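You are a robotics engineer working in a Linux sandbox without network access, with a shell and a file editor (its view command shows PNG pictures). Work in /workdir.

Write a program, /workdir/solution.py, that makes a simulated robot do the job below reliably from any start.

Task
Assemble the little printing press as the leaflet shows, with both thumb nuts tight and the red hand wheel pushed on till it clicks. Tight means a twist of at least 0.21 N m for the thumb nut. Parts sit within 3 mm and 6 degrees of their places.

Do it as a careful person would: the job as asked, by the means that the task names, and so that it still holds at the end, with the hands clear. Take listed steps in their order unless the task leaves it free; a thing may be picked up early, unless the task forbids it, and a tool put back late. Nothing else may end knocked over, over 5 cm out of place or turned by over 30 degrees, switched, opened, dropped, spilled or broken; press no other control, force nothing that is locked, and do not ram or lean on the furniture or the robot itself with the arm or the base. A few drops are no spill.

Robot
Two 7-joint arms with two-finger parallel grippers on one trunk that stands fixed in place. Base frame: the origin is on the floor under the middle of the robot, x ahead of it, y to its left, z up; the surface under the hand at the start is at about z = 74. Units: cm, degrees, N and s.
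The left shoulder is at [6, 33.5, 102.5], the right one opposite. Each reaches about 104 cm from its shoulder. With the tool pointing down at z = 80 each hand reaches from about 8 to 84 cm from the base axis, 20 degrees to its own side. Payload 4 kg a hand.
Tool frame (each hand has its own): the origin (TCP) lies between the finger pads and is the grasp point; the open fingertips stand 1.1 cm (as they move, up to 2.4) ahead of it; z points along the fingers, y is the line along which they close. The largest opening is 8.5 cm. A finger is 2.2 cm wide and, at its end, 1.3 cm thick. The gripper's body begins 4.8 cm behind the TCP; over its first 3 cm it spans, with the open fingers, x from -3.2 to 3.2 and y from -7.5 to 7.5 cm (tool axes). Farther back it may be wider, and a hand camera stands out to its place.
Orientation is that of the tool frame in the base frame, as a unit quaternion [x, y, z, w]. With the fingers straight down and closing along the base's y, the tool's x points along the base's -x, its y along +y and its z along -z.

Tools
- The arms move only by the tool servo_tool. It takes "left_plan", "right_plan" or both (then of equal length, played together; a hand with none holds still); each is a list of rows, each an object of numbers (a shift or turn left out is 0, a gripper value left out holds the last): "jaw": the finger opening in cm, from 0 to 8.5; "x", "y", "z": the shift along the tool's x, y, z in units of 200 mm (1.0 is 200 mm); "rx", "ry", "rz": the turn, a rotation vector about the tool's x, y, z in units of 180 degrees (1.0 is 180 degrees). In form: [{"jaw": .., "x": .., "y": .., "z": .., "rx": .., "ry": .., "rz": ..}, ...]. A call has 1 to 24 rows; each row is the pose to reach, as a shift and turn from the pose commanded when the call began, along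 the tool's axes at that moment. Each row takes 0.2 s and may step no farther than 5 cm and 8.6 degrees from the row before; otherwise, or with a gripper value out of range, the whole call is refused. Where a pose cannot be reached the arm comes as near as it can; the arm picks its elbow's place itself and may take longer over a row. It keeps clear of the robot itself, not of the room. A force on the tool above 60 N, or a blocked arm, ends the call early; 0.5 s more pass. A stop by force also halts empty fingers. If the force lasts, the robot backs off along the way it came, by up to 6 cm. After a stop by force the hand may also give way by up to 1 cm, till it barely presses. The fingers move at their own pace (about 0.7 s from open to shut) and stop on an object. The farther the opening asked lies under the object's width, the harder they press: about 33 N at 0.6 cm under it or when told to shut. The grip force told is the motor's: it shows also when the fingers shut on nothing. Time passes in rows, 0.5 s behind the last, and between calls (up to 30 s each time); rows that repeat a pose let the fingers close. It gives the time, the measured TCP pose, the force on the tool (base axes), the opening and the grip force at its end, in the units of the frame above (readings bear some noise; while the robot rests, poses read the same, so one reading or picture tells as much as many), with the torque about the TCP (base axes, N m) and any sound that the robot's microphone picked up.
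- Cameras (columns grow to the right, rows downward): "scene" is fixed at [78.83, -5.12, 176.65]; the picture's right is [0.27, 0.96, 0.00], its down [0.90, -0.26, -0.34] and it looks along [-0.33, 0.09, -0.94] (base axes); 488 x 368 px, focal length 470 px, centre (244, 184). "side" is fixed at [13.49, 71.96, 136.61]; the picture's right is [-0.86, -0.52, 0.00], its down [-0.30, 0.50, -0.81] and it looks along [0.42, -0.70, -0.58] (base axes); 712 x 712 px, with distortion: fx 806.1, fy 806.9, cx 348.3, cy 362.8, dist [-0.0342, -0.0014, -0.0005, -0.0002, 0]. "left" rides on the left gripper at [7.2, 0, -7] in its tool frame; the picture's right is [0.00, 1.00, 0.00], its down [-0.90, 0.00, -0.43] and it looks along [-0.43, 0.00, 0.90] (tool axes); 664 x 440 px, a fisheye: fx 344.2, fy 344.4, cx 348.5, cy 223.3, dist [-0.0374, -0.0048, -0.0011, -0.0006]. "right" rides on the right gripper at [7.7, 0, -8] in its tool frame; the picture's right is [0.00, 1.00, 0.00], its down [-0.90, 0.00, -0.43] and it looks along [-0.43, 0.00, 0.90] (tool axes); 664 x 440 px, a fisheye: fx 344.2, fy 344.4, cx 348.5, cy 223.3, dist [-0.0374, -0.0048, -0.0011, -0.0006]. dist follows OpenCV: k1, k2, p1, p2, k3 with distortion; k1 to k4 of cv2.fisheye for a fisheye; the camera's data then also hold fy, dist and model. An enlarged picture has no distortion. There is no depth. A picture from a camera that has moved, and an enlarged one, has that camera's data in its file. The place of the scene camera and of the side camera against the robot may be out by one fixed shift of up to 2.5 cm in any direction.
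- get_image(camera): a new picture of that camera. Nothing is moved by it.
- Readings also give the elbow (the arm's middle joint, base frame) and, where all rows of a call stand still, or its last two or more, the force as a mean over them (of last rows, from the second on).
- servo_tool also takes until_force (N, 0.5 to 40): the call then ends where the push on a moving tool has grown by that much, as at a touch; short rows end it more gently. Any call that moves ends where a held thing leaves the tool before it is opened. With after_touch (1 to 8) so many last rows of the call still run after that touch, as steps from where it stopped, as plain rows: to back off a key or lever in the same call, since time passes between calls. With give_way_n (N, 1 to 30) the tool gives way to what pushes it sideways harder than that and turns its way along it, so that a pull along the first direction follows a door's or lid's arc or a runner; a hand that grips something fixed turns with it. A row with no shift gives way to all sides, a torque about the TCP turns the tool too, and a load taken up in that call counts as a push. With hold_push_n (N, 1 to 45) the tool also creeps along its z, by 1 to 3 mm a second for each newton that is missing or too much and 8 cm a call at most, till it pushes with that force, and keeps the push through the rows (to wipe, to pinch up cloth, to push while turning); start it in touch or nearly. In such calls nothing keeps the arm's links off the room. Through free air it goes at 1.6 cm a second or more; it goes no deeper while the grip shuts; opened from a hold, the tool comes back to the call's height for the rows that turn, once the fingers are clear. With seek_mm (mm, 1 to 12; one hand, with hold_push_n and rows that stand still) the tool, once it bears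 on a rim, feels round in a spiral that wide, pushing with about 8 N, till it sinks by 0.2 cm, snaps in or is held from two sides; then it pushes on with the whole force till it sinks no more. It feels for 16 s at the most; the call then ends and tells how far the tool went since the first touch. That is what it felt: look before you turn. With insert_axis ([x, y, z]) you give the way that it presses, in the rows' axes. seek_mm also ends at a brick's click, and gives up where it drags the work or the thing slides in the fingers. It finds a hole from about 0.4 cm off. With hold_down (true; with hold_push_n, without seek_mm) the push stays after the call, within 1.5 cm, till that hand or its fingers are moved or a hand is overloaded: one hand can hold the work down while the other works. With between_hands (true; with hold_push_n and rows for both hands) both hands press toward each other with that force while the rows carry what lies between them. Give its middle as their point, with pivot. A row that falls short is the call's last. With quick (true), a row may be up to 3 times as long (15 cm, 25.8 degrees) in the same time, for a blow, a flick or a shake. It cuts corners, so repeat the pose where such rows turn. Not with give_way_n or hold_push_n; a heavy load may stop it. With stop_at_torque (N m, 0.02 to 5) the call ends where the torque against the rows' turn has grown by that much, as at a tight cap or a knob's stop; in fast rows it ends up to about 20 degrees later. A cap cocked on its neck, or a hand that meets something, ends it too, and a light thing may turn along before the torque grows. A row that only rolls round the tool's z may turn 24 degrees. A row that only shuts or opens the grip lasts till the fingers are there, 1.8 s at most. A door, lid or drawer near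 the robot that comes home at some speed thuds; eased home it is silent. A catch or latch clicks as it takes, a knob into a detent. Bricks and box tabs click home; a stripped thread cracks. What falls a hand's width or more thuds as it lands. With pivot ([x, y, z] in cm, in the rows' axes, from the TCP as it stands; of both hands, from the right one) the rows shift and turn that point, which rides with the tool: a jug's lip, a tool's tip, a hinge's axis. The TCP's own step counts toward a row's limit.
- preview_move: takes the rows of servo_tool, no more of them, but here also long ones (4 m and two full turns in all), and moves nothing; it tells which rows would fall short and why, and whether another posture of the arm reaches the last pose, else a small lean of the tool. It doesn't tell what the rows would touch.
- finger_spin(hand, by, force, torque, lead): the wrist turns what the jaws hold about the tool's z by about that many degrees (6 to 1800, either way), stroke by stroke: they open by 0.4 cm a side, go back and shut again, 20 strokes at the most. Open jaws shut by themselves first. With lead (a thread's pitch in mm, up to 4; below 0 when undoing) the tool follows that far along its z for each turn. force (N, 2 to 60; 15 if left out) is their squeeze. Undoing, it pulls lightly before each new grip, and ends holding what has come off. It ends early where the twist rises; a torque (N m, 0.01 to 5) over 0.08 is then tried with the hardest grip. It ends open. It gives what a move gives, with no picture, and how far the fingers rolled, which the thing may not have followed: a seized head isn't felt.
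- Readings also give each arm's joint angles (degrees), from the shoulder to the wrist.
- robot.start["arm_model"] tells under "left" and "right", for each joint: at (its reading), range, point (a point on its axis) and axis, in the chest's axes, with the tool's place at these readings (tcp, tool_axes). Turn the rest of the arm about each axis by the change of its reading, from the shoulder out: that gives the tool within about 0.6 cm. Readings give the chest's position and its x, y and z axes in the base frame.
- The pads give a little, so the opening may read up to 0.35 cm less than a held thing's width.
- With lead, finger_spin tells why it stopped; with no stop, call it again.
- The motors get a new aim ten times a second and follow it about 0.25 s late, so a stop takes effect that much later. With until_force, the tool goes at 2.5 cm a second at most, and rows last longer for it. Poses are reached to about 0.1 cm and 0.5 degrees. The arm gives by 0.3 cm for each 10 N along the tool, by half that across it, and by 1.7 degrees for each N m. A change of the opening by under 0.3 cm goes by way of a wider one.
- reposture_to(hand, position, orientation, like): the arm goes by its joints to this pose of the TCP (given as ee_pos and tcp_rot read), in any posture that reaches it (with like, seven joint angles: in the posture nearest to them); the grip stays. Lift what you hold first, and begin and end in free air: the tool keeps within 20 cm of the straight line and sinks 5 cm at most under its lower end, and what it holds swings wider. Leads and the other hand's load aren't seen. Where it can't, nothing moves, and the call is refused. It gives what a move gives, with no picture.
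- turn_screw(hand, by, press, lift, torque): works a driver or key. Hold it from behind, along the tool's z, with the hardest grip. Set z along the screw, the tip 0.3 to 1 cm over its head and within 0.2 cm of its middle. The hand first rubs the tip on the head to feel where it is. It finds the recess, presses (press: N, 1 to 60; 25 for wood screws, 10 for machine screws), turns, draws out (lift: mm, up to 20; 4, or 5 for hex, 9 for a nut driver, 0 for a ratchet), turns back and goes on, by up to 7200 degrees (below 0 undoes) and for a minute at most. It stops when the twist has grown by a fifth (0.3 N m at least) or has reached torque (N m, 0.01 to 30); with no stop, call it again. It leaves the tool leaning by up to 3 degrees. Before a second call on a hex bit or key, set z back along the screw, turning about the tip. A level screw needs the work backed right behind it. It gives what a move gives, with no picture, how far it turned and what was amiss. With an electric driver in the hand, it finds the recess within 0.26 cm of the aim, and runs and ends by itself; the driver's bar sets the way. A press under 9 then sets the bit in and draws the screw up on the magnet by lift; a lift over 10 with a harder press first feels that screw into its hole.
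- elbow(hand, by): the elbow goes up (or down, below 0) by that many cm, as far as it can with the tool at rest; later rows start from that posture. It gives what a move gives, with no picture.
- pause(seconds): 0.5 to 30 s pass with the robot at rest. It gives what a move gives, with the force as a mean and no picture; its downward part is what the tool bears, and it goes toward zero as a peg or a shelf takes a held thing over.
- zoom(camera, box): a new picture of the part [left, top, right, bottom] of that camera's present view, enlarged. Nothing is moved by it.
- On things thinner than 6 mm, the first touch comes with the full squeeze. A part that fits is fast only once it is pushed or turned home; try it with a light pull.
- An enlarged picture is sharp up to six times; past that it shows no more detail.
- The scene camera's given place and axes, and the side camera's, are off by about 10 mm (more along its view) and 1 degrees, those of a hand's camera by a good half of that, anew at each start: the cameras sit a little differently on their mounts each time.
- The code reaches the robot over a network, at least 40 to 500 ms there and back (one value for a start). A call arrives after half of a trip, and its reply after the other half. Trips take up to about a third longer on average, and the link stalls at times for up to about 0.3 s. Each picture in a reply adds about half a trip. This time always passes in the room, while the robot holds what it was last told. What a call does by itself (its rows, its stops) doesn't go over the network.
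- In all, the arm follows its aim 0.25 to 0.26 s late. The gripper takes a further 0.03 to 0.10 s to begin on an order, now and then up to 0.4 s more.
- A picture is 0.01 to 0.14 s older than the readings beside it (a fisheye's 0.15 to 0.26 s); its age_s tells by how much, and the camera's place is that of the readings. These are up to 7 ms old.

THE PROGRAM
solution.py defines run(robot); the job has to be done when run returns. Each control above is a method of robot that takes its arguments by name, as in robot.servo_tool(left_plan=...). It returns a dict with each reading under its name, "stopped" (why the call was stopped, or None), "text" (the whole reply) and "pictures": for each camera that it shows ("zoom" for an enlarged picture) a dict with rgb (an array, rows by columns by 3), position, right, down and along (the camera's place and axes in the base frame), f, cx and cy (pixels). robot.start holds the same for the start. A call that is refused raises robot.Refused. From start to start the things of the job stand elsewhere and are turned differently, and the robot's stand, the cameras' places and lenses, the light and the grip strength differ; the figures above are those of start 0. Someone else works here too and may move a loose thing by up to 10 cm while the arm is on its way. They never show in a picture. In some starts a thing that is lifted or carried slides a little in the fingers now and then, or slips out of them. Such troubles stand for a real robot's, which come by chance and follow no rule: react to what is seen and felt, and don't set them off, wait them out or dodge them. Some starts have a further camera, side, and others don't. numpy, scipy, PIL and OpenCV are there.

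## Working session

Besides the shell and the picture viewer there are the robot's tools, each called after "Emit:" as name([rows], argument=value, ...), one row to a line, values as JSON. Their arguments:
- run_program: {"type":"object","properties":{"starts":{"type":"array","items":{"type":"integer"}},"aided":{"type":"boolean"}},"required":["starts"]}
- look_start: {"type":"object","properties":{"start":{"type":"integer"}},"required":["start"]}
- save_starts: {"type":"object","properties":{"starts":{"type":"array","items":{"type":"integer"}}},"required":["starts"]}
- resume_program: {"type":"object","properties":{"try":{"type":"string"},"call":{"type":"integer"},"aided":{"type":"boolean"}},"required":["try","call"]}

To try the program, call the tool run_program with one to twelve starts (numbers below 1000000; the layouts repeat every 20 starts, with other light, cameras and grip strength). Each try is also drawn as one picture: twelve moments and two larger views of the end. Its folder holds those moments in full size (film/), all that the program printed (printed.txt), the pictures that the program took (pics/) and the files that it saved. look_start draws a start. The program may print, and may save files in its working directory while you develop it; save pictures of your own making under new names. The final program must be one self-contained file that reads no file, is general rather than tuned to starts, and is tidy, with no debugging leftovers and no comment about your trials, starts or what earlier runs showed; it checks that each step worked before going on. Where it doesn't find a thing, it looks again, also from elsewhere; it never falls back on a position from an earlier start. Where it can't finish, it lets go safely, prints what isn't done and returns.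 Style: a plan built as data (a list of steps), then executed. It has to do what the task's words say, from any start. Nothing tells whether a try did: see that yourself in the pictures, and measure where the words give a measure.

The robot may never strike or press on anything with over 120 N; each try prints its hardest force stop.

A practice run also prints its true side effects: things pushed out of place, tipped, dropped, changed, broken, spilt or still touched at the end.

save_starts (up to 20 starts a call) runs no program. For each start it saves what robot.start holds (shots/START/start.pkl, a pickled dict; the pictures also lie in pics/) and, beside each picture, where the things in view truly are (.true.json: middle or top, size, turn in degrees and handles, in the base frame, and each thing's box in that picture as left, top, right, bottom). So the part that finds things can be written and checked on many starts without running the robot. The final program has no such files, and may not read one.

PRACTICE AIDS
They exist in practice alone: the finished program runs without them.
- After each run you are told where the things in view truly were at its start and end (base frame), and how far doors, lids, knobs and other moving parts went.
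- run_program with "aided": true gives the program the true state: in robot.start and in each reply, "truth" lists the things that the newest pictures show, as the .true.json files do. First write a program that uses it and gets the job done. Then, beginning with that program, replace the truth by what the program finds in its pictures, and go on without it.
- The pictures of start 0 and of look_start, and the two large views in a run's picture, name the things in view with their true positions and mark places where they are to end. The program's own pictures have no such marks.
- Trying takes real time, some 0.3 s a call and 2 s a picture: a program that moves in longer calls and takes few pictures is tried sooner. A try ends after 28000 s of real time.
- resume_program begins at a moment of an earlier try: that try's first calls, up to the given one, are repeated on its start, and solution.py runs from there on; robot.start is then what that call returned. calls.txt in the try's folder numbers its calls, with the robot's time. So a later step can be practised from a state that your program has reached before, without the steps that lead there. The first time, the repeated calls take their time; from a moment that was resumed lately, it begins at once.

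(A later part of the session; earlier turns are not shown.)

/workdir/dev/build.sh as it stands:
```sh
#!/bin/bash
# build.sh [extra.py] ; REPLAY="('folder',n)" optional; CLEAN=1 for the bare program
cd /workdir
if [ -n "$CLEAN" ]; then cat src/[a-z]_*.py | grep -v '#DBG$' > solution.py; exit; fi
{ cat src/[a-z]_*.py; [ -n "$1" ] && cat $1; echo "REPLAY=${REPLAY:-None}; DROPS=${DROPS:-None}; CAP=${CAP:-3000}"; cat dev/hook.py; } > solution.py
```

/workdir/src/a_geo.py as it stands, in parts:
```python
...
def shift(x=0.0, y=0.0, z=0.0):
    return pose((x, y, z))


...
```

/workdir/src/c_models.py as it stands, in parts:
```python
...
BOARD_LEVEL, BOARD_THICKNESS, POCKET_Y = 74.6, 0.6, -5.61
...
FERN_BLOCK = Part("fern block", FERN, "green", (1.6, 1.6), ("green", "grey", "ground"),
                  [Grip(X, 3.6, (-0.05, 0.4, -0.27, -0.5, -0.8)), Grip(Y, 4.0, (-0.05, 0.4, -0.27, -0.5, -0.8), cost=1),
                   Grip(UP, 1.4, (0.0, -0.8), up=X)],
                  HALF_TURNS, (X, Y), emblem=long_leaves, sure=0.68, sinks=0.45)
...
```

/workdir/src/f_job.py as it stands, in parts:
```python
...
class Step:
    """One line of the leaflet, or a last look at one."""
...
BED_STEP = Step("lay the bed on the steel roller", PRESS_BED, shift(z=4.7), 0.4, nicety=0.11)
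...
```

```bash
cd /workdir && sed -n 1480,1975p solution.py
```

```text
@dataclass
class Grasp:
    """A pose of the tool at which to take a part."""
    cost: float
    tool: np.ndarray
    opening: float
    grip: Grip
    final: bool                 # whether the part can be seated with it


@dataclass
class Hold:
    """A part in the fingers, with its pose in the tool's axes."""
    part: Part
    arm: Arm
    width: float
    inside: np.ndarray
    chances: int                # how many more times seating it may be tried with this hold
    frame_checked: bool = False

    @property
    def pose(self):
        return self.arm.pose @ self.inside

    @property
    def lost(self):
        return self.arm.gap < 0.5

    def slid(self, aside=0.0, out=0.0, pitch=0.0, roll=0.0):
        """The part's pose in the tool's axes if it has slid and turned between the fingertips."""
        tips = shift(z=fingertip(self.width))
        return shift(aside, 0, out) @ tips @ turn("y", pitch) @ turn("x", roll) @ inv(tips) @ self.inside

    @property
    def points(self):
        """Points of the hand and of the part in it, which may sag."""
        load = np.r_[self.part.shape.points, self.part.shape.corners]
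        return np.vstack([hand_points(self.width), *(apply(self.slid(pitch=sag), load) for sag in (-8, 8))])


class Assembler(Bench):
    """Fetches the parts and fits them."""

    def __init__(self, robot):
        super().__init__(robot)
        self.setbacks = Setback, robot.Refused, np.linalg.LinAlgError
        self.hold = self.last_seen = None
        self.tried, self.lost, self.doubtful = [], False, False

    def seat(self, step):
        """The place of a step's part in the base frame."""
        carriers = [T for part, T in self.seated if step.carrier and part is step.carrier.part]
        return self.frame @ (carriers[0] if carriers else STILL) @ step.seat

    def way_in(self, step):
        return self.frame[:3, :3] @ step.way_in

    def before(self, step, distance):
        """The shift that goes back by this distance along the step's way in."""
        return pose(-distance * self.way_in(step))

    def remaining(self, step, T):
        """How far a part at this pose has still to go; infinite unless it lies on its way in."""
        offset = (self.seat(step) - T)[:3, 3]
        left = max(0.0, offset @ self.way_in(step))
        astray = norm(offset - left * self.way_in(step))
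        return left if astray < IN_PLACE and step.part.skew(T, self.seat(step)) < IN_LINE else np.inf

    def fits(self, tool, width, spare, above=0.1, beside=0.1):
        """Whether the hand has room at a pose, shut on a part and opened from it."""
        return all(self.terrain.clears(apply(tool, hand_points(min(8.5, opening))), above, beside)
                   for opening in (width, width + spare))

    def seatings(self, step, inside, width, leeway=0.0):
        """The part's twin places that the hand can serve with the part held like this, the hand most
        upright first."""
        def lean(seat):
            return tilt(-(seat @ inv(inside))[:3, 2])

        for seat in sorted(self.seat(step) @ np.array(step.part.equals), key=lean):
            tool = shift(z=leeway) @ seat @ inv(inside)
            if lean(seat) < MOST_LEAN and self.fits(tool, width, LET_GO_OPENING, 0.05, 0.05):
                yield seat

    def grasps(self, step, found, grip, asides, clutter):
        """The ways of taking a part with a grip. Those cost least that can seat it, then those that right it."""
        part = found.part
        for hand, cost in grip.hands(part.shape.corners, asides):
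            tool = found.pose @ hand
            lean = tilt(-tool[:3, 2])
            spares = [spare for spare in (SPARE_OPENING, NARROW_OPENING)
                      if lean < MOST_LEAN and self.fits(tool, grip.width, spare, 0.05, 0.05)]
            if not spares:
                continue
            seat = next(self.seatings(step, inv(hand), grip.width), None) if grip in part.grips else None
            if seat is None:
                cost += 25 + part.rests(found.pose, hand, grip.width)[0][0] / 2
            else:
                cost += tilt(-(seat @ hand)[:3, 2]) / 6
            cost += lean / 12 + sum(20 for other in self.tried if apart(tool, other) < 1.2 and
                                    abs(tool[:3, 1] @ other[:3, 1]) > 0.9)
            for spare in spares:
                opening = min(8.5, grip.width + spare)
                yield Grasp(cost + 6 * (spare < SPARE_OPENING) + clutter.cost(apply(tool, sparse_hand_points(opening))),
                            tool, opening, grip, seat is not None)

    def approaches(self, step, found):
        """The grasps that an arm can reach, and carry on to the seat if they are meant to, with their
        ways. The choice is widened while nothing good turns up."""
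        part, clutter = found.part, Clutter(found.wholes, self.board)
        every_grip = part.grips + part.rough_grips(found.pose)
        for grips, asides, limit in ((part.grips, [0], 25), (every_grip, [0], 100),
                                     (every_grip, [0, -0.6, 0.6, -1.1, 1.1], np.inf)):
            grasps = [grasp for grip in grips for grasp in self.grasps(step, found, grip, asides, clutter)
                      if grasp.cost < limit]
            for grasp in sorted(grasps, key=lambda grasp: grasp.cost)[:200]:
                start, inside, width = grasp.tool @ shift(z=-4), inv(grasp.tool) @ found.pose, grasp.grip.width
                if not self.terrain.clears(apply(start, hand_points(grasp.opening)), 0.1, 0.1):
                    continue
                laden = np.r_[hand_points(width), apply(inside, part.shape.corners)]
                hovers = [self.before(step, step.entry + 1) @ seat @ inv(inside)
                          for seat in self.seatings(step, inside, width)]
                for way in self.ways(start):
                    onward = (self.way(way.arm, hover, (start, way.joints), laden) for hover in hovers)
                    if way.arm.room(way.arm.follow(way.joints, [grasp.tool])[1]) > JOINT_ROOM / 2 and \
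                            (not grasp.final or any(onward)):
                        yield way, grasp

    def take(self, found, way, grasp):
        """Looks at a part once more from just before the grasp, and shuts the fingers on it."""
        part, arm, grip, start = found.part, way.arm, grasp.grip, grasp.tool @ shift(z=-4)
        self.tried.append(grasp.tool)
        self.go(way, grasp.opening)
        arm.settle(start, 0.12)
        view = arm.look(found.pose[:3, 3], part.shape.radius + 1, self.press)
        T = part.unrolled(fit(part.shape, found.pose, found.views + [view], (0.15, 0.08, 0.06), NO_TILTING), found.pose)
        if support(part.shape, T, [view], 0.08) < 0.35:
            self.lost = True
            self.forget(part, found.pose)
            self.recent.append(arm.look(settled=True))
            raise Setback(f"the {part.name} has moved")
        tool = T @ inv(found.pose) @ grasp.tool
        try:
            arm.travel([route(arm.pose, tool @ shift(z=-1.2), 0.5)], until_force=5)
            arm.travel([route(arm.pose, tool, 0.25)], until_force=5)
            arm.set_jaw(0)
            if not grip.holds_at(arm.gap):
                raise Setback(f"the fingers did not close on the {part.name}")
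        except Setback:
            arm.set_jaw(grasp.opening)
            arm.move(start)
            raise
        inside = inv(arm.pose) @ T
        inside = shift(y=-apply(inside, grip.centre)[1]) @ inside
        self.hold = Hold(part, arm, grip.width if grasp.final else arm.gap, inside, 2 if grasp.final else 0)

    def pick(self, step, found):
        """Takes a part up and measures it in the fingers."""
        part = found.part
        way, grasp = next(self.approaches(step, found), (None, None))
        if not way:
            raise Setback(f"the {part.name} cannot be grasped where it lies")
        self.take(found, way, grasp)
        away = self.before(step, 3) if self.remaining(step, found.pose) < step.entry else shift(z=3)
        if way.arm.move(away @ way.arm.pose, 0.5, until_force=12)["stopped"] and not self.hold.lost:
            self.let_go()
            raise Setback(f"the {part.name} does not come away")
        if grasp.final:
            self.tried.pop()
        self.forget(part, found.pose)
        self.measure_hold()

    def measure_hold(self):
        """Measures where the part lies in the fingers, in which it may have slid."""
        hold = self.hold
        part, arm = hold.part, hold.arm
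        view = arm.look(hold.pose[:3, 3], part.shape.radius + 1.2)
        if hold.lost:
            raise Setback(f"the {part.name} has slipped out of the fingers")
        guesses = [view.tool @ hold.slid(*slide) for slide in SLIDES]
        T, score = best_fit(part.shape, guesses, [view], (0.3, 0.3, 1, 3, 1, 3), 0.25, view.tool[:3, :3])
        inside = part.unrolled(inv(view.tool) @ T, hold.inside)
        if score < 0.4:
            hold.chances = 0
            raise Setback(f"the {part.name} cannot be made out in the fingers")
        hold.inside = inside

    def bring(self, step):
        """Carries the held part to just before its place; gives the tool's pose for having it seated."""
        hold = self.hold
        arm = hold.arm
        self.use(arm)
        for seat in sorted(self.seatings(step, hold.inside, hold.width, 0.15),
                           key=lambda seat: angle(seat, hold.pose) + 10 * tilt(-(seat @ inv(hold.inside))[:3, 2])):
            hover = self.before(step, step.entry + 1) @ seat @ inv(hold.inside)
            way = self.way_round(arm, hover, hold.points)
            if way:
                break
        else:
            hold.chances = 0
            raise Setback(f"the {hold.part.name} cannot be seated as it is held")
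        twin = inv(self.seat(step)) @ seat
        arm.travel(way.legs[:2])
        arm.travel([route(arm.pose, hover, 0.5)], until_force=8)
        self.measure_hold()
        view = arm.look(hold.pose[:3, 3], max(7.0, hold.part.shape.radius + 1.2), settled=True)
        if not self.refit_frame([view], hold.part, hold.pose) and not hold.frame_checked:
            hold.chances, hold.frame_checked = hold.chances + 1, True
            self.find_frame(next(other for other in self.arms if other is not arm))
            raise Setback("the press frame had to be looked for")
        return self.seat(step) @ twin @ inv(hold.inside)

    def feed(self, step, tool, enough):
        """Moves the held part in under a force guard, feeling for the way where it catches, until it
        is no farther than enough from its place; gives the tool's pose on the way in at that depth."""
        def left():
            return (tool - arm.pose)[:3, 3] @ way_in

        def advance(distance, pace, force):
            return not arm.move(self.before(step, distance) @ tool, pace, until_force=force)["stopped"]

        arm, way_in = self.hold.arm, self.way_in(step)
        arm.settle(self.before(step, step.entry + 0.7) @ tool, 0.1)
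        arm.settle(self.before(step, step.entry + 0.25) @ tool)
        for force, feel_round in ((4, False), (8, False), (10, True), (8, False), (10, True)):
            if feel_round:
                arm.servo([{}] * 3, hold_push_n=force, seek_mm=3, insert_axis=(way_in @ arm.pose[:3, :3]).tolist())
                tool = pose(arm.pose[:3, 3] + left() * way_in, tool[:3, :3])
            elif left() < 1.2 or advance(0.7, 0.16, force):
                advance(-0.4, 0.08, force)
            if left() < enough:
                return self.before(step, left()) @ tool
        arm.move(self.before(step, step.entry + 1) @ tool, 0.5)
        raise Setback(f"the {step.part.name} caught on its way in")

    def let_go(self, rise=3.0):
        """Opens the fingers and draws them back; gives the pose in which the part was left."""
        hold, self.hold = self.hold, None
        left_at = hold.pose
        self.last_seen = left_at[:3, 3]
        hold.arm.set_jaw(hold.width + LET_GO_OPENING)
        hold.arm.travel([route(hold.arm.pose, hold.arm.pose @ shift(z=-rise), 1.0)])
        return left_at

    def set_in(self, step):
        """Lowers the held part into its place and lets it go there."""
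        tool = self.feed(step, self.bring(step), step.enough - 0.03)
        self.hold.arm.settle(self.before(step, 0.05) @ tool, 0.06)
        return self.let_go()

    def push_on(self, step):
        """Pushes the wheel on to its journal until it clicks."""
        arm, tool = self.hold.arm, self.bring(step)
        arm.sounds.clear()
        self.feed(step, tool, 0.6)
        for force in (6, 10, 14):
            if not arm.sounds:
                arm.move(self.before(step, -0.3) @ tool, 0.08, until_force=force)
        if not arm.sounds:
            arm.move(self.before(step, step.entry + 1) @ tool, 0.3)
            raise Setback("the hand wheel did not click")
        return self.let_go(4.5)

    def inspect(self, step, T):
        """Measures from two sides a part that was left at about this pose; gives it if it is in or near its place."""
        part, seat = step.part, self.seat(step)
        views = self.close_views(self.active, seat[:3, 3], part.shape.radius, max(1.5, 7 - part.shape.radius))
        if not views:
            return None
        guess = pose(seat[:3, 3], T[:3, :3]) if part.axle == "z" else part.nearest(seat, T)
        guesses = [self.before(step, short) @ guess @ error for short, error in MISSEATINGS]
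        T, score = best_fit(part.shape, guesses, views, (1, 1, 5, 4, 4, 1), 0.04)
        self.refit_frame(views, part, T)
        return Find(part, part.unrolled(T, guess), views, list(self.recent)) if score > 0.35 else None

    def straighten(self, step, found):
        """Shifts a part that lies just beside its place into it, hardly lifting it."""
        way, grasp = next((pair for pair in self.approaches(step, found) if pair[1].final), (None, None))
        if not way:
            return
        self.take(found, way, grasp)
        self.tried.pop()
        arm, tool = way.arm, self.seat(step) @ inv(self.hold.inside)
        try:
            for goal in (self.before(step, 0.25) @ arm.pose, self.before(step, 0.3) @ tool, tool):
                arm.move(goal, 0.1, until_force=6)
            if apart(arm.pose, tool) < 0.2:
                arm.settle(self.before(step, 0.05) @ tool)
        finally:
            self.let_go()

    def confirm(self, step, T):
        """Checks by eye that a part left at about this pose sits in its place, and takes it into the press."""
        found = self.inspect(step, T)
        for _ in range(2 if step.nicety else 0):
            if found and max(apart(found.pose, self.seat(step)), self.remaining(step, found.pose)) > step.nicety:
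                self.straighten(step, found)
                found = self.inspect(step, T)
        if not found or self.remaining(step, found.pose) > IN_PLACE:
            self.doubtful = True
            raise Setback(f"the {step.part.name} does not sit in its place")
        seat = step.part.nearest(self.seat(step), found.pose)
        seat[:2, 3] = found.pose[:2, 3]
        self.seated.append((step.part, inv(self.frame) @ seat))
        self.remap()

    def review(self, step):
        """Measures a seated part anew, and straightens it if it has strayed."""
        known, self.seated = self.seated, [(part, T) for part, T in self.seated if part is not step.part]
        try:
            self.remap()
            self.confirm(step, self.seat(step))
        except self.setbacks:
            self.seated = known
            self.remap()
            raise

    def tighten(self, step, T):
        """Runs a nut that stands on its stud down until it is tight."""
        arm, width = self.active, step.part.grips[0].width
        centre = np.r_[self.seat(step)[:2, 3], T[2, 3] - 0.2 + fingertip(width)]
        grasps = sorted((pose(centre) @ turn("z", heading(T) + yaw) @ DOWN for yaw in range(0, 360, 30)),
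                        key=lambda grasp: angle(grasp, arm.pose))
        options = [(way, grasp) for grasp in grasps for way in self.ways(shift(z=2.5) @ grasp)]
        if not options:
            raise Setback("the thumb nut is out of reach")
        way, grasp = min(options, key=lambda option: option[0].parks_first)
        arm = way.arm
        self.go(way, width + SPARE_OPENING)
        try:
            arm.travel([route(arm.pose, grasp, 0.4)], until_force=5)
            arm.settle(grasp, 0.07)
            for _ in range(6):
                reply = arm.command("finger_spin", hand=arm.name, by=1080, lead=THREAD_PITCH_MM,
                                    torque=TIGHTENING_TWIST)
                if reply["stopped"] and self.holds_fast(arm, width):
                    break
            else:
                raise Setback("the thumb nut does not come tight")
        finally:
            arm.set_jaw(width + SPARE_OPENING)
            arm.move(shift(z=3) @ arm.pose)
        self.confirm(step, arm.pose @ DOWN)

    def holds_fast(self, arm, width):
        """Twists the nut between the open fingers in small steps; tells whether it withstands the twist."""
        arm.roll(-36, rows=5)
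        arm.set_jaw(0)
        if abs(arm.gap - width) > 0.35:
            raise Setback("the thumb nut is not on its stud")
        twists, borne = [0.0, 0.0], 0.0
        while len(twists) < 22 and borne < TIGHT_ENOUGH:
            arm.roll(2)
            twists.append(arm.reading("torque")[2])
            borne = np.mean(sorted(twists)[-2:])
        arm.set_jaw(width + SPARE_OPENING)
        print(f"The thumb nut bears a twist of {borne:.2f} N m.")
        return borne >= TIGHT_ENOUGH

    def awkwardness(self, part, T, clutter):
        """A cost for how hard it will be to take a part that lies on its side from the side of its top."""
        top = part.top(T)
        if not 30 < tilt(top) < 150:
            return 0.0
        tool = pose(T[:3, 3]) @ turn("z", np.degrees(np.arctan2(top[1], top[0]))) @ turn("y", 45) @ DOWN @ shift(z=-3.5)
        tool = tool @ turn("z", 180 * (tool[2, 0] < 0))
        free = self.fits(tool, 4.0, SPARE_OPENING) and any(arm.reaches(tool) for arm in self.arms)
        return 40 * (not free) + 15 * abs(top[0]) + clutter.cost(apply(tool, sparse_hand_points(5.4)))

    def lay_poses(self):
        """Poses of the tool that lay the held part on a free spot of the board, the best first: as nearly
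        upright as the hand allows, and away from where taking it has been tried."""
        hold = self.hold
        part, clutter = hold.part, Clutter(self.recent + self.survey, self.board)
        ring = np.vstack([lathe([(0.3, r)], sides=int(6 * r) + 1) for r in np.arange(part.shape.radius + 3.5)])
        spots = [(300 * clutter.at(spot + ring).mean() + 0.2 * norm(spot - hold.pose[:3, 3])
                  + 15 * sum(norm(spot - tool[:3, 3]) < 6 for tool in self.tried), spot)
                 for spot in apply(self.board, box(np.arange(-6, 15, 2), np.arange(-32, 33, 2), [0]))
                 if self.terrain.clears(spot + ring)]
        fingers = sparse_hand_points(min(8.5, hold.width + LET_GO_OPENING))
        for _, up in part.rests(hold.pose, inv(hold.inside), hold.width):
            rest, options = shift(z=-(part.shape.corners @ up).min()) @ aligning(up, UP), []
            for (cost, spot), swing in product(sorted(spots, key=lambda pair: pair[0])[:60], range(-135, 181, 45)):
                T = pose(spot) @ turn("z", heading(hold.pose @ inv(rest)) + swing) @ rest
                tool = T @ inv(hold.inside)
                if hold.arm.reaches(tool) and self.fits(shift(z=0.5) @ tool, hold.width, LET_GO_OPENING):
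                    cost += abs(swing) / 45 + clutter.cost(apply(tool, fingers)) + self.awkwardness(part, T, clutter)
                    options.append((cost, tool))
            yield from (tool for _, tool in sorted(options, key=lambda pair: pair[0]))

    def lay_down(self):
        """Lays the held part gently on the board."""
        hold = self.hold
        arm = hold.arm
        self.use(arm)
        for tool in self.lay_poses():
            way = self.way_round(arm, shift(z=2) @ tool, hold.points)
            if way:
                arm.travel(way.legs[:2])
                arm.travel([route(arm.pose, shift(z=2) @ tool, 0.5)], until_force=8)
                arm.move(shift(z=-0.5) @ tool, 0.12, until_force=4)
                return self.let_go()
        raise Setback(f"there is no room to lay the {hold.part.name} down")

    def attempt(self, step):
        """Takes a step on from wherever it stands."""
        finish = getattr(self, step.finish)
        if self.reference is None:
            self.reference = self.overview()
        if self.hold and self.hold.lost:
            self.last_seen, self.hold, self.lost = self.hold.pose[:3, 3], None, True
        if self.doubtful and not self.hold:
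            self.find_frame(self.active)
            if step.carrier:
                self.review(step.carrier)
            self.doubtful = False
        if not step.action:
            return self.review(step)
        if not self.hold:
            found = self.locate(step.part, self.last_seen, self.lost)
            self.last_seen, self.lost = found.pose[:3, 3], False
            if self.remaining(step, found.pose) < step.enough:
                return finish(step, found.pose)
            self.pick(step, found)
        if not self.hold.chances:
            self.lay_down()
            raise Setback(f"the {step.part.name} was laid down to be taken anew")
        self.hold.chances -= 1
        try:
            left_at = getattr(self, step.action)(step)
        except Setback:
            self.doubtful = True
            raise
        return finish(step, left_at)

    def persist(self, words, action, tries=3):
        """Does something, trying again after each setback once things have come to rest."""
        for _ in range(tries):
            try:
                return action()
            except self.setbacks as setback:
                print(f"Trying again to {words}: {setback}.")
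                self.arms[0].command("pause", seconds=1)
        raise DeadEnd(f"{tries} tries to {words} have failed")

    def carry_out(self, step):
        """Does one step of the plan, to the point where it has been checked."""
        self.last_seen, self.tried, self.reference = None, [], None
        self.persist(step.words, lambda: self.attempt(step), tries=16)

    def stand_clear(self):
        """Puts down what is still held and takes the hands away."""
        if self.hold and not self.hold.lost:
            self.lay_down()
        self.use(None)


# ---------------------------------------------------------------------------------------- the plan

BED_STEP = Step("lay the bed on the steel roller", PRESS_BED, shift(z=4.7), 0.4, nicety=0.11)
FERN_STEP = Step("set the fern block in the bed", FERN_BLOCK, shift(0, POCKET_Y, 0.8), 0.45, enough=0.13, carrier=BED_STEP)
PLAN = [
    Step("lay the steel roller in the lower slots", STEEL_ROLLER, shift(z=2.7), 8.0),
    BED_STEP,
    FERN_STEP,
    Step("lay the rubber roller in the upper slots", RUBBER_ROLLER, shift(z=7.6), 3.0),
    Step("slide the far bearing in", BRASS_BEARING, shift(4.21, 0, 9.0), 1.65),
    Step("slide the near bearing in", BRASS_BEARING, shift(-4.21, 0, 9.0), 1.65),
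    Step("set the top plate on the studs", TOP_PLATE, shift(z=10.35), 2.5),
    Step("screw the far thumb nut tight", THUMB_NUT, shift(4.2, 2, 11.7), 1.5, finish="tighten", enough=1.15),
    Step("screw the near thumb nut tight", THUMB_NUT, shift(-4.2, -2, 11.7), 1.5, finish="tighten", enough=1.15),
    Step("push the hand wheel on", HAND_WHEEL, shift(-7.1, 0, 7.6), 1.9, "push_on", way_in=(1, 0, 0)),
    replace(BED_STEP, words="see that the bed has stayed in its place", action=None, nicety=0.18),
    replace(FERN_STEP, words="see that the fern block has stayed in the bed", action=None, nicety=0.23),
]


def run(robot):
    """Works through the plan; whatever goes wrong, ends with the hands empty and says what is not done."""
    assembler, left = Assembler(robot), list(PLAN)
    try:
        assembler.persist("find the press", assembler.prepare)
        while left:
            assembler.carry_out(left[0])
            left.pop(0)
    except Exception as trouble:
        print(f"Giving up: {trouble}.")
    try:
        assembler.persist("take the hands away", assembler.stand_clear)
    except DeadEnd as trouble:
        print(f"Giving up: {trouble}.")
    print("Not done: " + "; ".join(step.words for step in left) + "." if left else "The press is assembled.")
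```

```bash
cd /workdir && python3 - <<'E'
p='src/f_job.py'
s=open(p).read()
a='''FERN_STEP = Step("set the fern block in the bed", FERN_BLOCK, shift(0, POCKET_Y, 0.8), 0.45, enough=0.13, carrier=BED_STEP)'''
b='''FERN_STEP = Step("set the fern block in the bed", FERN_BLOCK, shift(0, POCKET_Y, 0.8), 0.45, enough=0.13,
                 carrier=BED_STEP)'''
assert a in s
open(p,'w').write(s.replace(a,b))
E
CLEAN=1 dev/build.sh && python3 dev/lint.py; rm -rf dev/src_v9; cp -r src dev/src_v9; time timeout 560 python3 dev/t_right.py 3 6 2>&1 | tail -20
```

```text
no docstring: pose(4) camera_pose(3) sample(4) rod(3) shown(3) cost(5)
1973 lines
0 ok thumb nut [0. 0. 1.] [-0.8 -1.4 11.7] frame [39. 10.] | lF lean0 c0 2s
1 ok top plate [0. 1. 0.] [ 11.1 -31.9   2.9] frame [37. -0.] | rr lean30 c72; laid [  8. -28.] t0; rF lean0 c0 3s
2 ok bearing [1. 0. 0.] [  6.1 -13.7   1. ] frame [41. -8.] | rn lean0 c64; laid [ 10. -18.] t0; rF lean0 c1 6s
3 ok hand wheel [-0.7  0.   0.7] [  8.4 -14.1   1.9] frame [46. -5.] | rF lean45 c4 2s
4 ok bearing [0. 0. 1.] [-9.7 16.8  0.8] frame [39.  4.] | lF lean0 c1 1s
5 ok top plate [0. 1. 0.] [ 7.8 -9.   2.9] frame [44. 13.] | lr lean30 c72; laid [ 12. -20.] t0; lF lean0 c0 3s
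real	0m28.345s
user	0m23.309s
sys	0m2.727s
```

```bash
cd /workdir && CAP=4500 dev/build.sh && python3 -c "import ast;ast.parse(open('solution.py').read())"
```

```text
(no output)
```

Emit:
run_program(starts=[316,320,385,229,336,351,346,393,394,368,398,397])

```text
start 316: the program ran to its end; ended at 1507 s after 592 calls; force stops 0; side effects: none; picture: runs/029_start316/film.png
truly, at the start (base frame, cm): steel roller middle [43.2, 32.0, 76.6], turned -90.0 degrees; rubber roller middle [42.0, -2.0, 76.8], turned -90.0 degrees; press bed middle [59.3, 10.8, 75.1], turned 80.0 degrees; fern printing block middle [53.7, 51.5, 75.3], turned -104.0 degrees; brass bearing middle [55.0, 23.2, 75.4], turned 94.0 degrees; brass bearing middle [43.2, -21.4, 75.4], turned -115.0 degrees; top plate middle [54.4, -12.9, 75.1], turned -69.0 degrees; thumb nut middle [32.2, 30.7, 75.1], turned -102.0 degrees; thumb nut middle [33.3, -14.1, 75.4], turned -61.0 degrees; red hand wheel middle [39.6, -9.9, 77.9], turned -90.0 degrees; hand press frame middle [45.2, 15.0, 80.8], turned -90.0 degrees; beige project board middle [49.2, 15.0, 75.4], turned -90.0 degrees; printing press leaflet middle [76.2, 15.0, 87.3], turned -90.0 degrees
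truly, at the end (base frame, cm): steel roller middle [45.2, 15.0, 77.3], turned -90.0 degrees; rubber roller middle [44.1, 15.0, 82.2], turned -90.0 degrees; press bed middle [45.1, 15.2, 79.3], turned -90.0 degrees; fern printing block middle [45.1, 9.5, 80.1], turned -90.0 degrees; brass bearing middle [49.4, 15.0, 83.6], turned 90.0 degrees; brass bearing middle [41.0, 15.0, 83.6], turned -90.0 degrees; top plate middle [45.1, 15.0, 84.9], turned -90.0 degrees; thumb nut middle [41.0, 13.0, 86.3], turned -132.0 degrees; thumb nut middle [49.4, 17.0, 86.3], turned -87.0 degrees; red hand wheel middle [38.0, 15.0, 82.2], turned -90.0 degrees; red t-shirt middle [46.2, -60.0, 74.2]
The thumb nut bears a twist of 0.27 N m.
The thumb nut bears a twist of 0.33 N m.
The press is assembled.
calls 591 real 2289 cpu 183
peak MB 338

start 320: the program ran to its end; ended at 1278 s after 611 calls; force stops 0; side effects: none; picture: runs/029_start320/film.png
truly, at the start (base frame, cm): steel roller middle [48.2, 17.0, 76.6], turned -90.0 degrees; rubber roller middle [47.0, -17.0, 76.8], turned -90.0 degrees; press bed middle [57.0, 37.6, 75.1], turned 83.0 degrees; fern printing block middle [40.9, 5.7, 75.3], turned 87.0 degrees; brass bearing middle [62.7, -2.6, 75.4], turned -170.0 degrees; brass bearing middle [66.6, -5.7, 75.4], turned 23.0 degrees; top plate middle [63.7, -26.9, 75.1], turned 0.0 degrees; thumb nut middle [71.4, 29.0, 74.9], turned -129.0 degrees; thumb nut middle [45.0, -39.8, 74.9], turned -16.0 degrees; red hand wheel middle [44.6, -25.0, 77.9], turned -90.0 degrees; hand press frame middle [50.2, 0.0, 80.8], turned -90.0 degrees; beige project board middle [54.2, 0.0, 75.4], turned -90.0 degrees; printing press leaflet middle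 [81.2, 0.0, 87.3], turned -90.0 degrees
truly, at the end (base frame, cm): steel roller middle [50.2, -0.1, 77.3], turned -90.0 degrees; rubber roller middle [49.1, 0.0, 82.2], turned -90.0 degrees; press bed middle [50.1, 0.1, 79.3], turned -90.0 degrees; fern printing block middle [50.0, -5.5, 80.1], turned -90.0 degrees; brass bearing middle [54.4, 0.0, 83.6], turned -90.0 degrees; brass bearing middle [46.0, 0.0, 83.6], turned 90.0 degrees; top plate middle [50.2, 0.1, 84.9], turned -90.0 degrees; thumb nut middle [46.0, -2.0, 86.3], turned -166.0 degrees; thumb nut middle [54.4, 2.0, 86.3], turned -45.0 degrees; red hand wheel middle [43.0, 0.0, 82.2], turned -90.0 degrees
The thumb nut bears a twist of 0.32 N m.
The thumb nut bears a twist of 0.41 N m.
The press is assembled.
calls 610 real 2062 cpu 186
peak MB 343

start 385: the program ran to its end; ended at 1565 s after 655 calls; force stops 0; side effects: none; picture: runs/029_start385/film.png
truly, at the start (base frame, cm): steel roller middle [48.2, 17.0, 76.6], turned -90.0 degrees; rubber roller middle [47.0, -17.0, 76.8], turned -90.0 degrees; press bed middle [67.0, 34.9, 75.1], turned 73.0 degrees; fern printing block middle [40.2, 7.0, 75.3], turned -110.0 degrees; brass bearing middle [41.6, 32.1, 75.4], turned -125.0 degrees; brass bearing middle [48.8, -24.0, 75.4], turned -34.0 degrees; top plate middle [62.1, -6.5, 75.1], turned 9.0 degrees; thumb nut middle [68.0, 18.5, 75.4], turned 121.0 degrees; thumb nut middle [62.6, -31.2, 75.4], turned 124.0 degrees; red hand wheel middle [44.6, -24.9, 77.9], turned -90.0 degrees; hand press frame middle [50.2, 0.0, 80.8], turned -90.0 degrees; beige project board middle [54.2, 0.0, 75.4], turned -90.0 degrees
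truly, at the end (base frame, cm): steel roller middle [50.3, 0.0, 77.3], turned -90.0 degrees; rubber roller middle [49.1, 0.0, 82.2], turned -90.0 degrees; press bed middle [50.1, 0.0, 79.3], turned -90.0 degrees; fern printing block middle [50.0, -5.6, 80.1], turned -90.0 degrees; brass bearing middle [54.4, 0.0, 83.6], turned -90.0 degrees; brass bearing middle [46.0, 0.0, 83.6], turned -90.0 degrees; top plate middle [50.2, 0.0, 84.9], turned 90.0 degrees; thumb nut middle [46.0, -2.0, 86.3], turned 110.0 degrees; thumb nut middle [54.4, 2.0, 86.3], turned 104.0 degrees; red hand wheel middle [43.1, 0.0, 82.2], turned -90.0 degrees
Trying again to set the top plate on the studs: the top plate has slipped out of the fingers.
The thumb nut bears a twist of 0.32 N m.
The thumb nut bears a twist of 0.37 N m.
The press is assembled.
calls 654 real 2286 cpu 155
peak MB 340

start 229: the program ran to its end; ended at 1740 s after 766 calls; force stops 0; side effects: none; picture: runs/029_start229/film.png
truly, at the start (base frame, cm): steel roller middle [43.2, 22.0, 76.6], turned -90.0 degrees; rubber roller middle [42.0, -12.0, 76.8], turned -90.0 degrees; press bed middle [60.2, 29.0, 75.1], turned -90.0 degrees; fern printing block middle [37.2, 33.1, 75.3], turned 83.0 degrees; brass bearing middle [66.2, 31.9, 75.0], turned -62.0 degrees; brass bearing middle [56.5, -3.8, 75.4], turned 119.0 degrees; top plate middle [59.8, -21.1, 75.1], turned 150.0 degrees; thumb nut middle [51.1, 41.5, 75.4], turned -128.0 degrees; thumb nut middle [40.7, -32.8, 75.4], turned -104.0 degrees; red hand wheel middle [39.6, -19.9, 77.9], turned -90.0 degrees; hand press frame middle [45.2, 5.0, 80.8], turned -90.0 degrees; beige project board middle [49.2, 5.0, 75.4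], turned -90.0 degrees; printing press leaflet middle [76.2, 5.0, 87.3], turned -90.0 degrees
truly, at the end (base frame, cm): steel roller middle [45.2, 5.0, 77.3], turned -91.0 degrees; rubber roller middle [44.1, 5.0, 82.2], turned -90.0 degrees; press bed middle [45.2, 5.2, 79.3], turned -91.0 degrees; fern printing block middle [45.1, -0.5, 80.1], turned -91.0 degrees; brass bearing middle [41.0, 5.0, 83.6], turned -90.0 degrees; brass bearing middle [49.4, 5.0, 83.6], turned 90.0 degrees; top plate middle [45.2, 4.9, 84.9], turned 90.0 degrees; thumb nut middle [41.0, 3.0, 86.3], turned 170.0 degrees; thumb nut middle [49.4, 7.0, 86.3], turned -148.0 degrees; red hand wheel middle [38.0, 5.1, 82.2], turned -90.0 degrees
truly, parts that move: door lever turns from 0 (shut) to 40 (open) degrees: -0 at the start, -0 to -0 on the way, -0 at the end
Trying again to slide the near bearing in: the fingers did not close on the bearing.
Trying again to slide the near bearing in: the fingers did not close on the bearing.
Trying again to slide the near bearing in: the bearing was laid down to be taken anew.
The thumb nut bears a twist of 0.38 N m.
The thumb nut bears a twist of 0.30 N m.
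The press is assembled.
calls 765 real 2690 cpu 301
peak MB 346

start 336: the program ran to its end; ended at 1581 s after 716 calls; force stops 0; side effects: none; picture: runs/029_start336/film.png
truly, at the start (base frame, cm): steel roller middle [43.2, 32.0, 76.6], turned -90.0 degrees; rubber roller middle [42.0, -2.0, 76.8], turned -90.0 degrees; press bed middle [59.3, 10.8, 75.1], turned 80.0 degrees; fern printing block middle [53.7, 51.5, 75.3], turned -104.0 degrees; brass bearing middle [55.0, 23.2, 75.4], turned 94.0 degrees; brass bearing middle [43.2, -21.4, 75.4], turned -115.0 degrees; top plate middle [54.4, -12.9, 75.1], turned -69.0 degrees; thumb nut middle [32.2, 30.7, 75.1], turned -102.0 degrees; thumb nut middle [33.3, -14.1, 75.4], turned -61.0 degrees; red hand wheel middle [39.6, -9.9, 77.9], turned -90.0 degrees; hand press frame middle [45.2, 15.0, 80.8], turned -90.0 degrees; beige project board middle [49.2, 15.0, 75.4], turned -90.0 degrees; printing press leaflet middle [76.2, 15.0, 87.3], turned -90.0 degrees
truly, at the end (base frame, cm): steel roller middle [45.1, 15.0, 77.3], turned -90.0 degrees; rubber roller middle [44.0, 15.0, 82.2], turned -90.0 degrees; press bed middle [45.2, 15.0, 79.3], turned -90.0 degrees; fern printing block middle [45.1, 9.5, 80.1], turned -90.0 degrees; brass bearing middle [49.4, 15.0, 83.6], turned 89.0 degrees; brass bearing middle [41.0, 15.1, 83.6], turned -90.0 degrees; top plate middle [45.2, 15.0, 84.9], turned -90.0 degrees; thumb nut middle [41.0, 13.0, 86.3], turned -176.0 degrees; thumb nut middle [49.4, 17.0, 86.3], turned -92.0 degrees; red hand wheel middle [37.9, 15.0, 82.2], turned -90.0 degrees; red t-shirt middle [46.2, -60.0, 74.2]
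Trying again to set the fern block in the bed: the fern block does not sit in its place.
The thumb nut bears a twist of 0.30 N m.
The thumb nut bears a twist of 0.35 N m.
The press is assembled.
calls 715 real 2479 cpu 230
peak MB 340

start 351: the program ran to its end; ended at 1459 s after 625 calls; force stops 0; side effects: none; picture: runs/029_start351/film.png
truly, at the start (base frame, cm): steel roller middle [43.2, 22.0, 76.6], turned -90.0 degrees; rubber roller middle [42.0, -12.0, 76.8], turned -90.0 degrees; press bed middle [60.2, 29.0, 75.1], turned -90.0 degrees; fern printing block middle [49.1, 31.1, 75.3], turned 142.0 degrees; brass bearing middle [51.3, 39.3, 75.4], turned -3.0 degrees; brass bearing middle [52.7, -7.3, 75.4], turned -46.0 degrees; top plate middle [50.4, -21.6, 75.1], turned 147.0 degrees; thumb nut middle [56.8, 15.1, 75.4], turned -89.0 degrees; thumb nut middle [47.7, -34.9, 74.9], turned 99.0 degrees; red hand wheel middle [39.6, -19.9, 77.9], turned -90.0 degrees; hand press frame middle [45.2, 5.0, 80.8], turned -90.0 degrees; beige project board middle [49.2, 5.0, 75.4], turned -90.0 degrees; printing press leaflet middle [76.2, 5.0, 87.3], turned -90.0 degrees
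truly, at the end (base frame, cm): steel roller middle [45.1, 5.0, 77.3], turned -90.0 degrees; rubber roller middle [44.1, 5.0, 82.2], turned -90.0 degrees; press bed middle [45.2, 5.1, 79.3], turned -90.0 degrees; fern printing block middle [45.2, -0.5, 80.1], turned -90.0 degrees; brass bearing middle [41.0, 5.0, 83.6], turned 90.0 degrees; brass bearing middle [49.4, 5.0, 83.6], turned -90.0 degrees; top plate middle [45.1, 5.0, 84.9], turned 90.0 degrees; thumb nut middle [41.0, 3.0, 86.3], turned -93.0 degrees; thumb nut middle [49.4, 7.0, 86.3], turned 40.0 degrees; red hand wheel middle [38.0, 5.0, 82.2], turned -90.0 degrees
Trying again to slide the near bearing in: the bearing has moved.
The thumb nut bears a twist of 0.33 N m.
The thumb nut bears a twist of 0.36 N m.
The press is assembled.
calls 624 real 2340 cpu 201
peak MB 343

start 346: the program ran to its end; ended at 1361 s after 626 calls; force stops 0; side effects: none; picture: runs/029_start346/film.png
truly, at the start (base frame, cm): steel roller middle [38.2, 17.0, 76.6], turned -90.0 degrees; rubber roller middle [37.0, -17.0, 76.8], turned -90.0 degrees; press bed middle [55.6, 34.9, 75.1], turned 17.0 degrees; fern printing block middle [29.3, 27.8, 75.3], turned 160.0 degrees; brass bearing middle [49.3, 6.7, 75.4], turned -142.0 degrees; brass bearing middle [33.4, -32.8, 75.4], turned -154.0 degrees; top plate middle [55.7, -10.2, 75.1], turned 169.0 degrees; thumb nut middle [34.0, 34.0, 75.4], turned -29.0 degrees; thumb nut middle [46.8, -34.4, 75.4], turned -156.0 degrees; red hand wheel middle [34.6, -24.9, 77.9], turned -90.0 degrees; hand press frame middle [40.2, 0.0, 80.8], turned -90.0 degrees; printing press leaflet middle [71.8, -1.6, 87.3], turned -91.0 degrees; beige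 project board middle [44.2, 0.0, 75.4], turned -90.0 degrees
truly, at the end (base frame, cm): steel roller middle [40.1, 0.1, 77.3], turned -90.0 degrees; rubber roller middle [39.1, 0.0, 82.2], turned -90.0 degrees; press bed middle [40.2, 0.0, 79.3], turned -90.0 degrees; fern printing block middle [40.2, -5.5, 80.1], turned -90.0 degrees; brass bearing middle [36.0, 0.0, 83.6], turned -90.0 degrees; brass bearing middle [44.4, 0.0, 83.6], turned -90.0 degrees; top plate middle [40.2, 0.0, 84.9], turned 90.0 degrees; thumb nut middle [36.0, -2.0, 86.3], turned -88.0 degrees; thumb nut middle [44.4, 2.0, 86.3], turned 167.0 degrees; red hand wheel middle [33.1, 0.0, 82.2], turned -90.0 degrees
The thumb nut bears a twist of 0.32 N m.
The thumb nut bears a twist of 0.31 N m.
The press is assembled.
calls 625 real 2134 cpu 146
peak MB 340

start 393: the program ran to its end; ended at 1495 s after 685 calls; force stops 0; side effects: none; picture: runs/029_start393/film.png
truly, at the start (base frame, cm): steel roller middle [38.2, 12.0, 76.6], turned -90.0 degrees; rubber roller middle [37.0, -22.0, 76.8], turned -90.0 degrees; press bed middle [46.2, 26.6, 75.1], turned -56.0 degrees; fern printing block middle [56.8, -0.7, 75.3], turned -6.0 degrees; brass bearing middle [56.6, 5.3, 75.4], turned 150.0 degrees; brass bearing middle [51.5, -34.1, 75.4], turned -20.0 degrees; top plate middle [55.3, -11.3, 75.1], turned -165.0 degrees; thumb nut middle [50.0, 5.7, 75.4], turned -10.0 degrees; thumb nut middle [54.5, -28.4, 75.4], turned -77.0 degrees; red hand wheel middle [34.6, -29.9, 77.9], turned -90.0 degrees; printing press leaflet middle [71.6, -3.2, 87.3], turned -90.0 degrees; hand press frame middle [40.2, -5.0, 80.8], turned -90.0 degrees; beige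 project board middle [44.2, -5.0, 75.4], turned -90.0 degrees
truly, at the end (base frame, cm): steel roller middle [40.2, -5.0, 77.3], turned -90.0 degrees; rubber roller middle [39.1, -5.0, 82.2], turned -90.0 degrees; press bed middle [40.2, -4.9, 79.3], turned -90.0 degrees; fern printing block middle [40.2, -10.5, 80.1], turned -90.0 degrees; brass bearing middle [44.5, -5.0, 83.6], turned 90.0 degrees; brass bearing middle [36.1, -5.0, 83.6], turned -90.0 degrees; top plate middle [40.1, -5.0, 84.9], turned -90.0 degrees; thumb nut middle [44.4, -3.0, 86.3], turned -82.0 degrees; thumb nut middle [36.0, -7.0, 86.3], turned -92.0 degrees; red hand wheel middle [33.1, -5.0, 82.2], turned -90.0 degrees
Trying again to slide the near bearing in: the right arm was stopped: stopped in row 9 (right hand): the held thing left the tool; the commanded pose is now the measured one.
Trying again to slide the near bearing in: the bearing was laid down to be taken anew.
The thumb nut bears a twist of 0.27 N m.
The thumb nut bears a twist of 0.32 N m.
The press is assembled.
calls 684 real 2367 cpu 218
peak MB 345

start 394: the program ran to its end; ended at 1514 s after 654 calls; force stops 0; side effects: none; picture: runs/029_start394/film.png
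truly, at the start (base frame, cm): steel roller middle [48.2, 17.0, 76.6], turned -90.0 degrees; rubber roller middle [47.0, -17.0, 76.8], turned -90.0 degrees; press bed middle [46.0, 39.0, 75.1], turned 59.0 degrees; fern printing block middle [57.1, 23.0, 75.3], turned -84.0 degrees; brass bearing middle [57.0, 34.7, 75.4], turned 36.0 degrees; brass bearing middle [56.4, -25.4, 75.4], turned -105.0 degrees; top plate middle [64.3, -12.3, 75.1], turned -152.0 degrees; thumb nut middle [59.5, 4.1, 75.4], turned -62.0 degrees; thumb nut middle [46.0, -40.0, 75.1], turned -16.0 degrees; red hand wheel middle [44.6, -24.9, 77.9], turned -90.0 degrees; hand press frame middle [50.2, 0.0, 80.8], turned -90.0 degrees; beige project board middle [54.2, 0.0, 75.4], turned -90.0 degrees
truly, at the end (base frame, cm): steel roller middle [50.2, 0.0, 77.3], turned -90.0 degrees; rubber roller middle [49.1, 0.0, 82.2], turned -90.0 degrees; press bed middle [50.2, 0.1, 79.3], turned -90.0 degrees; fern printing block middle [50.1, -5.5, 80.1], turned -90.0 degrees; brass bearing middle [54.5, 0.0, 83.6], turned 90.0 degrees; brass bearing middle [46.1, 0.0, 83.6], turned -90.0 degrees; top plate middle [50.2, 0.0, 84.9], turned -90.0 degrees; thumb nut middle [46.0, -2.0, 86.3], turned -105.0 degrees; thumb nut middle [54.4, 2.0, 86.3], turned -43.0 degrees; red hand wheel middle [43.1, 0.0, 82.2], turned -90.0 degrees
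Trying again to slide the near bearing in: the bearing has moved.
The thumb nut bears a twist of 0.35 N m.
The thumb nut bears a twist of 0.28 N m.
The press is assembled.
calls 653 real 2341 cpu 203
peak MB 340

start 368: the program ran to its end; ended at 1754 s after 802 calls; force stops 0; side effects: none; picture: runs/029_start368/film.png
truly, at the start (base frame, cm): steel roller middle [38.2, 22.0, 76.6], turned -90.0 degrees; rubber roller middle [37.0, -12.0, 76.8], turned -90.0 degrees; press bed middle [53.6, 34.4, 75.1], turned -61.0 degrees; fern printing block middle [30.7, 12.7, 75.3], turned 8.0 degrees; brass bearing middle [41.6, 41.9, 75.4], turned -153.0 degrees; brass bearing middle [27.4, -25.0, 75.0], turned -97.0 degrees; top plate middle [53.6, 4.3, 75.1], turned -133.0 degrees; thumb nut middle [27.3, 33.5, 75.1], turned 5.0 degrees; thumb nut middle [29.4, 3.5, 75.4], turned 46.0 degrees; red hand wheel middle [34.6, -20.0, 77.9], turned -90.0 degrees; hand press frame middle [40.2, 5.0, 80.8], turned -90.0 degrees; beige project board middle [44.2, 5.0, 75.4], turned -90.0 degrees; door lever middle [87.2, 76.1, 102.1], turned to -0.0 degrees (shut 0.0, open 40.0); printing press leaflet middle [71.7, 5.3, 87.3], turned -91.0 degrees
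truly, at the end (base frame, cm): steel roller middle [40.2, 5.0, 77.3], turned -90.0 degrees; rubber roller middle [38.9, 5.0, 82.2], turned -90.0 degrees; press bed middle [40.2, 5.2, 79.3], turned -90.0 degrees; fern printing block middle [40.1, -0.4, 80.1], turned -90.0 degrees; brass bearing middle [36.0, 5.0, 83.6], turned -90.0 degrees; brass bearing middle [44.4, 5.0, 83.6], turned -90.0 degrees; top plate middle [40.1, 5.1, 84.9], turned -90.0 degrees; thumb nut middle [36.0, 3.0, 86.3], turned 14.0 degrees; thumb nut middle [44.4, 7.0, 86.3], turned 19.0 degrees; red hand wheel middle [32.9, 5.0, 82.2], turned -90.0 degrees; red t-shirt middle [41.2, -70.0, 74.2]
truly, parts that move: door lever turns from 0 (shut) to 40 (open) degrees: -0 at the start, -0 to -0 on the way, -0 at the end
Trying again to set the fern block in the bed: the left arm was stopped: stopped in row 20 (left hand): the held thing left the tool; the commanded pose is now the measured one.
Trying again to slide the far bearing in: the bearing was laid down to be taken anew.
Trying again to slide the near bearing in: the bearing has slipped out of the fingers.
Trying again to slide the near bearing in: the left arm was stopped: stopped in row 1 (left hand): the held thing left the tool; the commanded pose is now the measured one.
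The thumb nut bears a twist of 0.38 N m.
The thumb nut bears a twist of 0.29 N m.
The press is assembled.
calls 801 real 2773 cpu 312
peak MB 375

start 398: the program ran to its end; ended at 1490 s after 605 calls; force stops 0; side effects: none; picture: runs/029_start398/film.png
truly, at the start (base frame, cm): steel roller middle [48.2, 17.0, 76.6], turned -90.0 degrees; rubber roller middle [47.0, -17.0, 76.8], turned -90.0 degrees; press bed middle [67.6, 28.4, 75.1], turned -180.0 degrees; fern printing block middle [58.1, 16.9, 75.3], turned -133.0 degrees; brass bearing middle [43.2, 36.4, 75.4], turned 35.0 degrees; brass bearing middle [42.2, -33.7, 75.4], turned -160.0 degrees; top plate middle [60.2, -22.4, 75.1], turned -95.0 degrees; thumb nut middle [42.2, 22.5, 75.4], turned -17.0 degrees; thumb nut middle [60.9, -33.3, 75.4], turned -14.0 degrees; red hand wheel middle [44.6, -25.0, 77.9], turned -90.0 degrees; hand press frame middle [50.2, 0.0, 80.8], turned -90.0 degrees; beige project board middle [54.2, 0.0, 75.4], turned -90.0 degrees; printing press leaflet middle [81.2, 0.0, 87.3], turned -90.0 degrees
truly, at the end (base frame, cm): steel roller middle [50.2, 0.0, 77.3], turned -90.0 degrees; rubber roller middle [49.1, 0.0, 82.2], turned -90.0 degrees; press bed middle [50.1, 0.0, 79.3], turned -90.0 degrees; fern printing block middle [50.0, -5.6, 80.1], turned -90.0 degrees; brass bearing middle [46.0, 0.1, 83.6], turned 90.0 degrees; brass bearing middle [54.4, 0.0, 83.6], turned -90.0 degrees; top plate middle [50.1, 0.0, 84.9], turned -90.0 degrees; thumb nut middle [54.4, 2.0, 86.3], turned -42.0 degrees; thumb nut middle [46.0, -2.0, 86.3], turned -41.0 degrees; red hand wheel middle [43.0, 0.0, 82.2], turned -90.0 degrees
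The thumb nut bears a twist of 0.34 N m.
The thumb nut bears a twist of 0.30 N m.
The press is assembled.
calls 604 real 2231 cpu 151
peak MB 338

start 397: the program ran to its end; ended at 1418 s after 704 calls; force stops 0; side effects: none; picture: runs/029_start397/film.png
truly, at the start (base frame, cm): steel roller middle [43.2, 12.0, 76.6], turned -90.0 degrees; rubber roller middle [42.0, -22.0, 76.8], turned -90.0 degrees; press bed middle [57.6, 28.2, 75.1], turned 75.0 degrees; fern printing block middle [42.6, 26.0, 75.3], turned -112.0 degrees; brass bearing middle [47.9, 40.9, 74.8], turned -144.0 degrees; brass bearing middle [33.9, -28.8, 75.4], turned -110.0 degrees; top plate middle [54.7, -41.4, 75.1], turned 66.0 degrees; thumb nut middle [34.7, 10.7, 75.4], turned 171.0 degrees; thumb nut middle [35.8, -14.5, 75.4], turned -165.0 degrees; red hand wheel middle [39.6, -29.9, 77.9], turned -90.0 degrees; hand press frame middle [45.2, -5.0, 80.8], turned -90.0 degrees; beige project board middle [49.2, -5.0, 75.4], turned -90.0 degrees; printing press leaflet middle [76.2, -5.0, 87.3], turned -90.0 degrees
truly, at the end (base frame, cm): steel roller middle [45.1, -5.0, 77.3], turned -90.0 degrees; rubber roller middle [44.1, -5.0, 82.2], turned -90.0 degrees; press bed middle [45.3, -4.8, 79.3], turned -90.0 degrees; fern printing block middle [45.2, -10.4, 80.1], turned -91.0 degrees; brass bearing middle [49.4, -5.0, 83.6], turned -90.0 degrees; brass bearing middle [41.0, -4.9, 83.6], turned -90.0 degrees; top plate middle [45.1, -5.0, 84.9], turned 90.0 degrees; thumb nut middle [49.4, -3.0, 86.3], turned 137.0 degrees; thumb nut middle [41.0, -7.0, 86.3], turned 137.0 degrees; red hand wheel middle [38.1, -5.0, 82.2], turned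 -90.0 degrees
Trying again to slide the near bearing in: the right arm was stopped: stopped in row 6 (right hand): the force on the tool changed by as much as was asked; the commanded pose now lies on the row's line, as far along as the tool got.
Trying again to slide the near bearing in: the right arm was stopped: stopped in row 6 (right hand): the force on the tool changed by as much as was asked; the commanded pose now lies on the row's line, as far along as the tool got.
Trying again to slide the near bearing in: the bearing was laid down to be taken anew.
The thumb nut bears a twist of 0.30 N m.
The thumb nut bears a twist of 0.30 N m.
The press is assembled.
calls 703 real 2302 cpu 169
peak MB 338
```

```bash
cd /workdir && cat dev/n.sh && for s in 316 229 368 397 320 385; do echo == $s; dev/n.sh 029 $s 'inspect|INSPECT|straight' 40 | grep -i -E 'bed|fern' | cut -c1-200; done
```

```text
#!/bin/bash
# n.sh run start from-pattern [lines] [exclude]
grep '^#' /workdir/runs/$1_start$2/notes.txt | sed -n "/$3/,\$p" | grep -v -E "calibrat|outlook|parked|refit|entry|${5:-zzzz}" | sed -E -e 's/; the commanded pose.*\[\[/ [[/' -e 's/the (left|right) arm was stopped: //' -e 's/ (left|right) \[[-0-9. ]*\]$/ \1/' | cut -c1-170 | head -${4:-30}
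== 316
== 229
== 368
== 397
== 320
== 385
```

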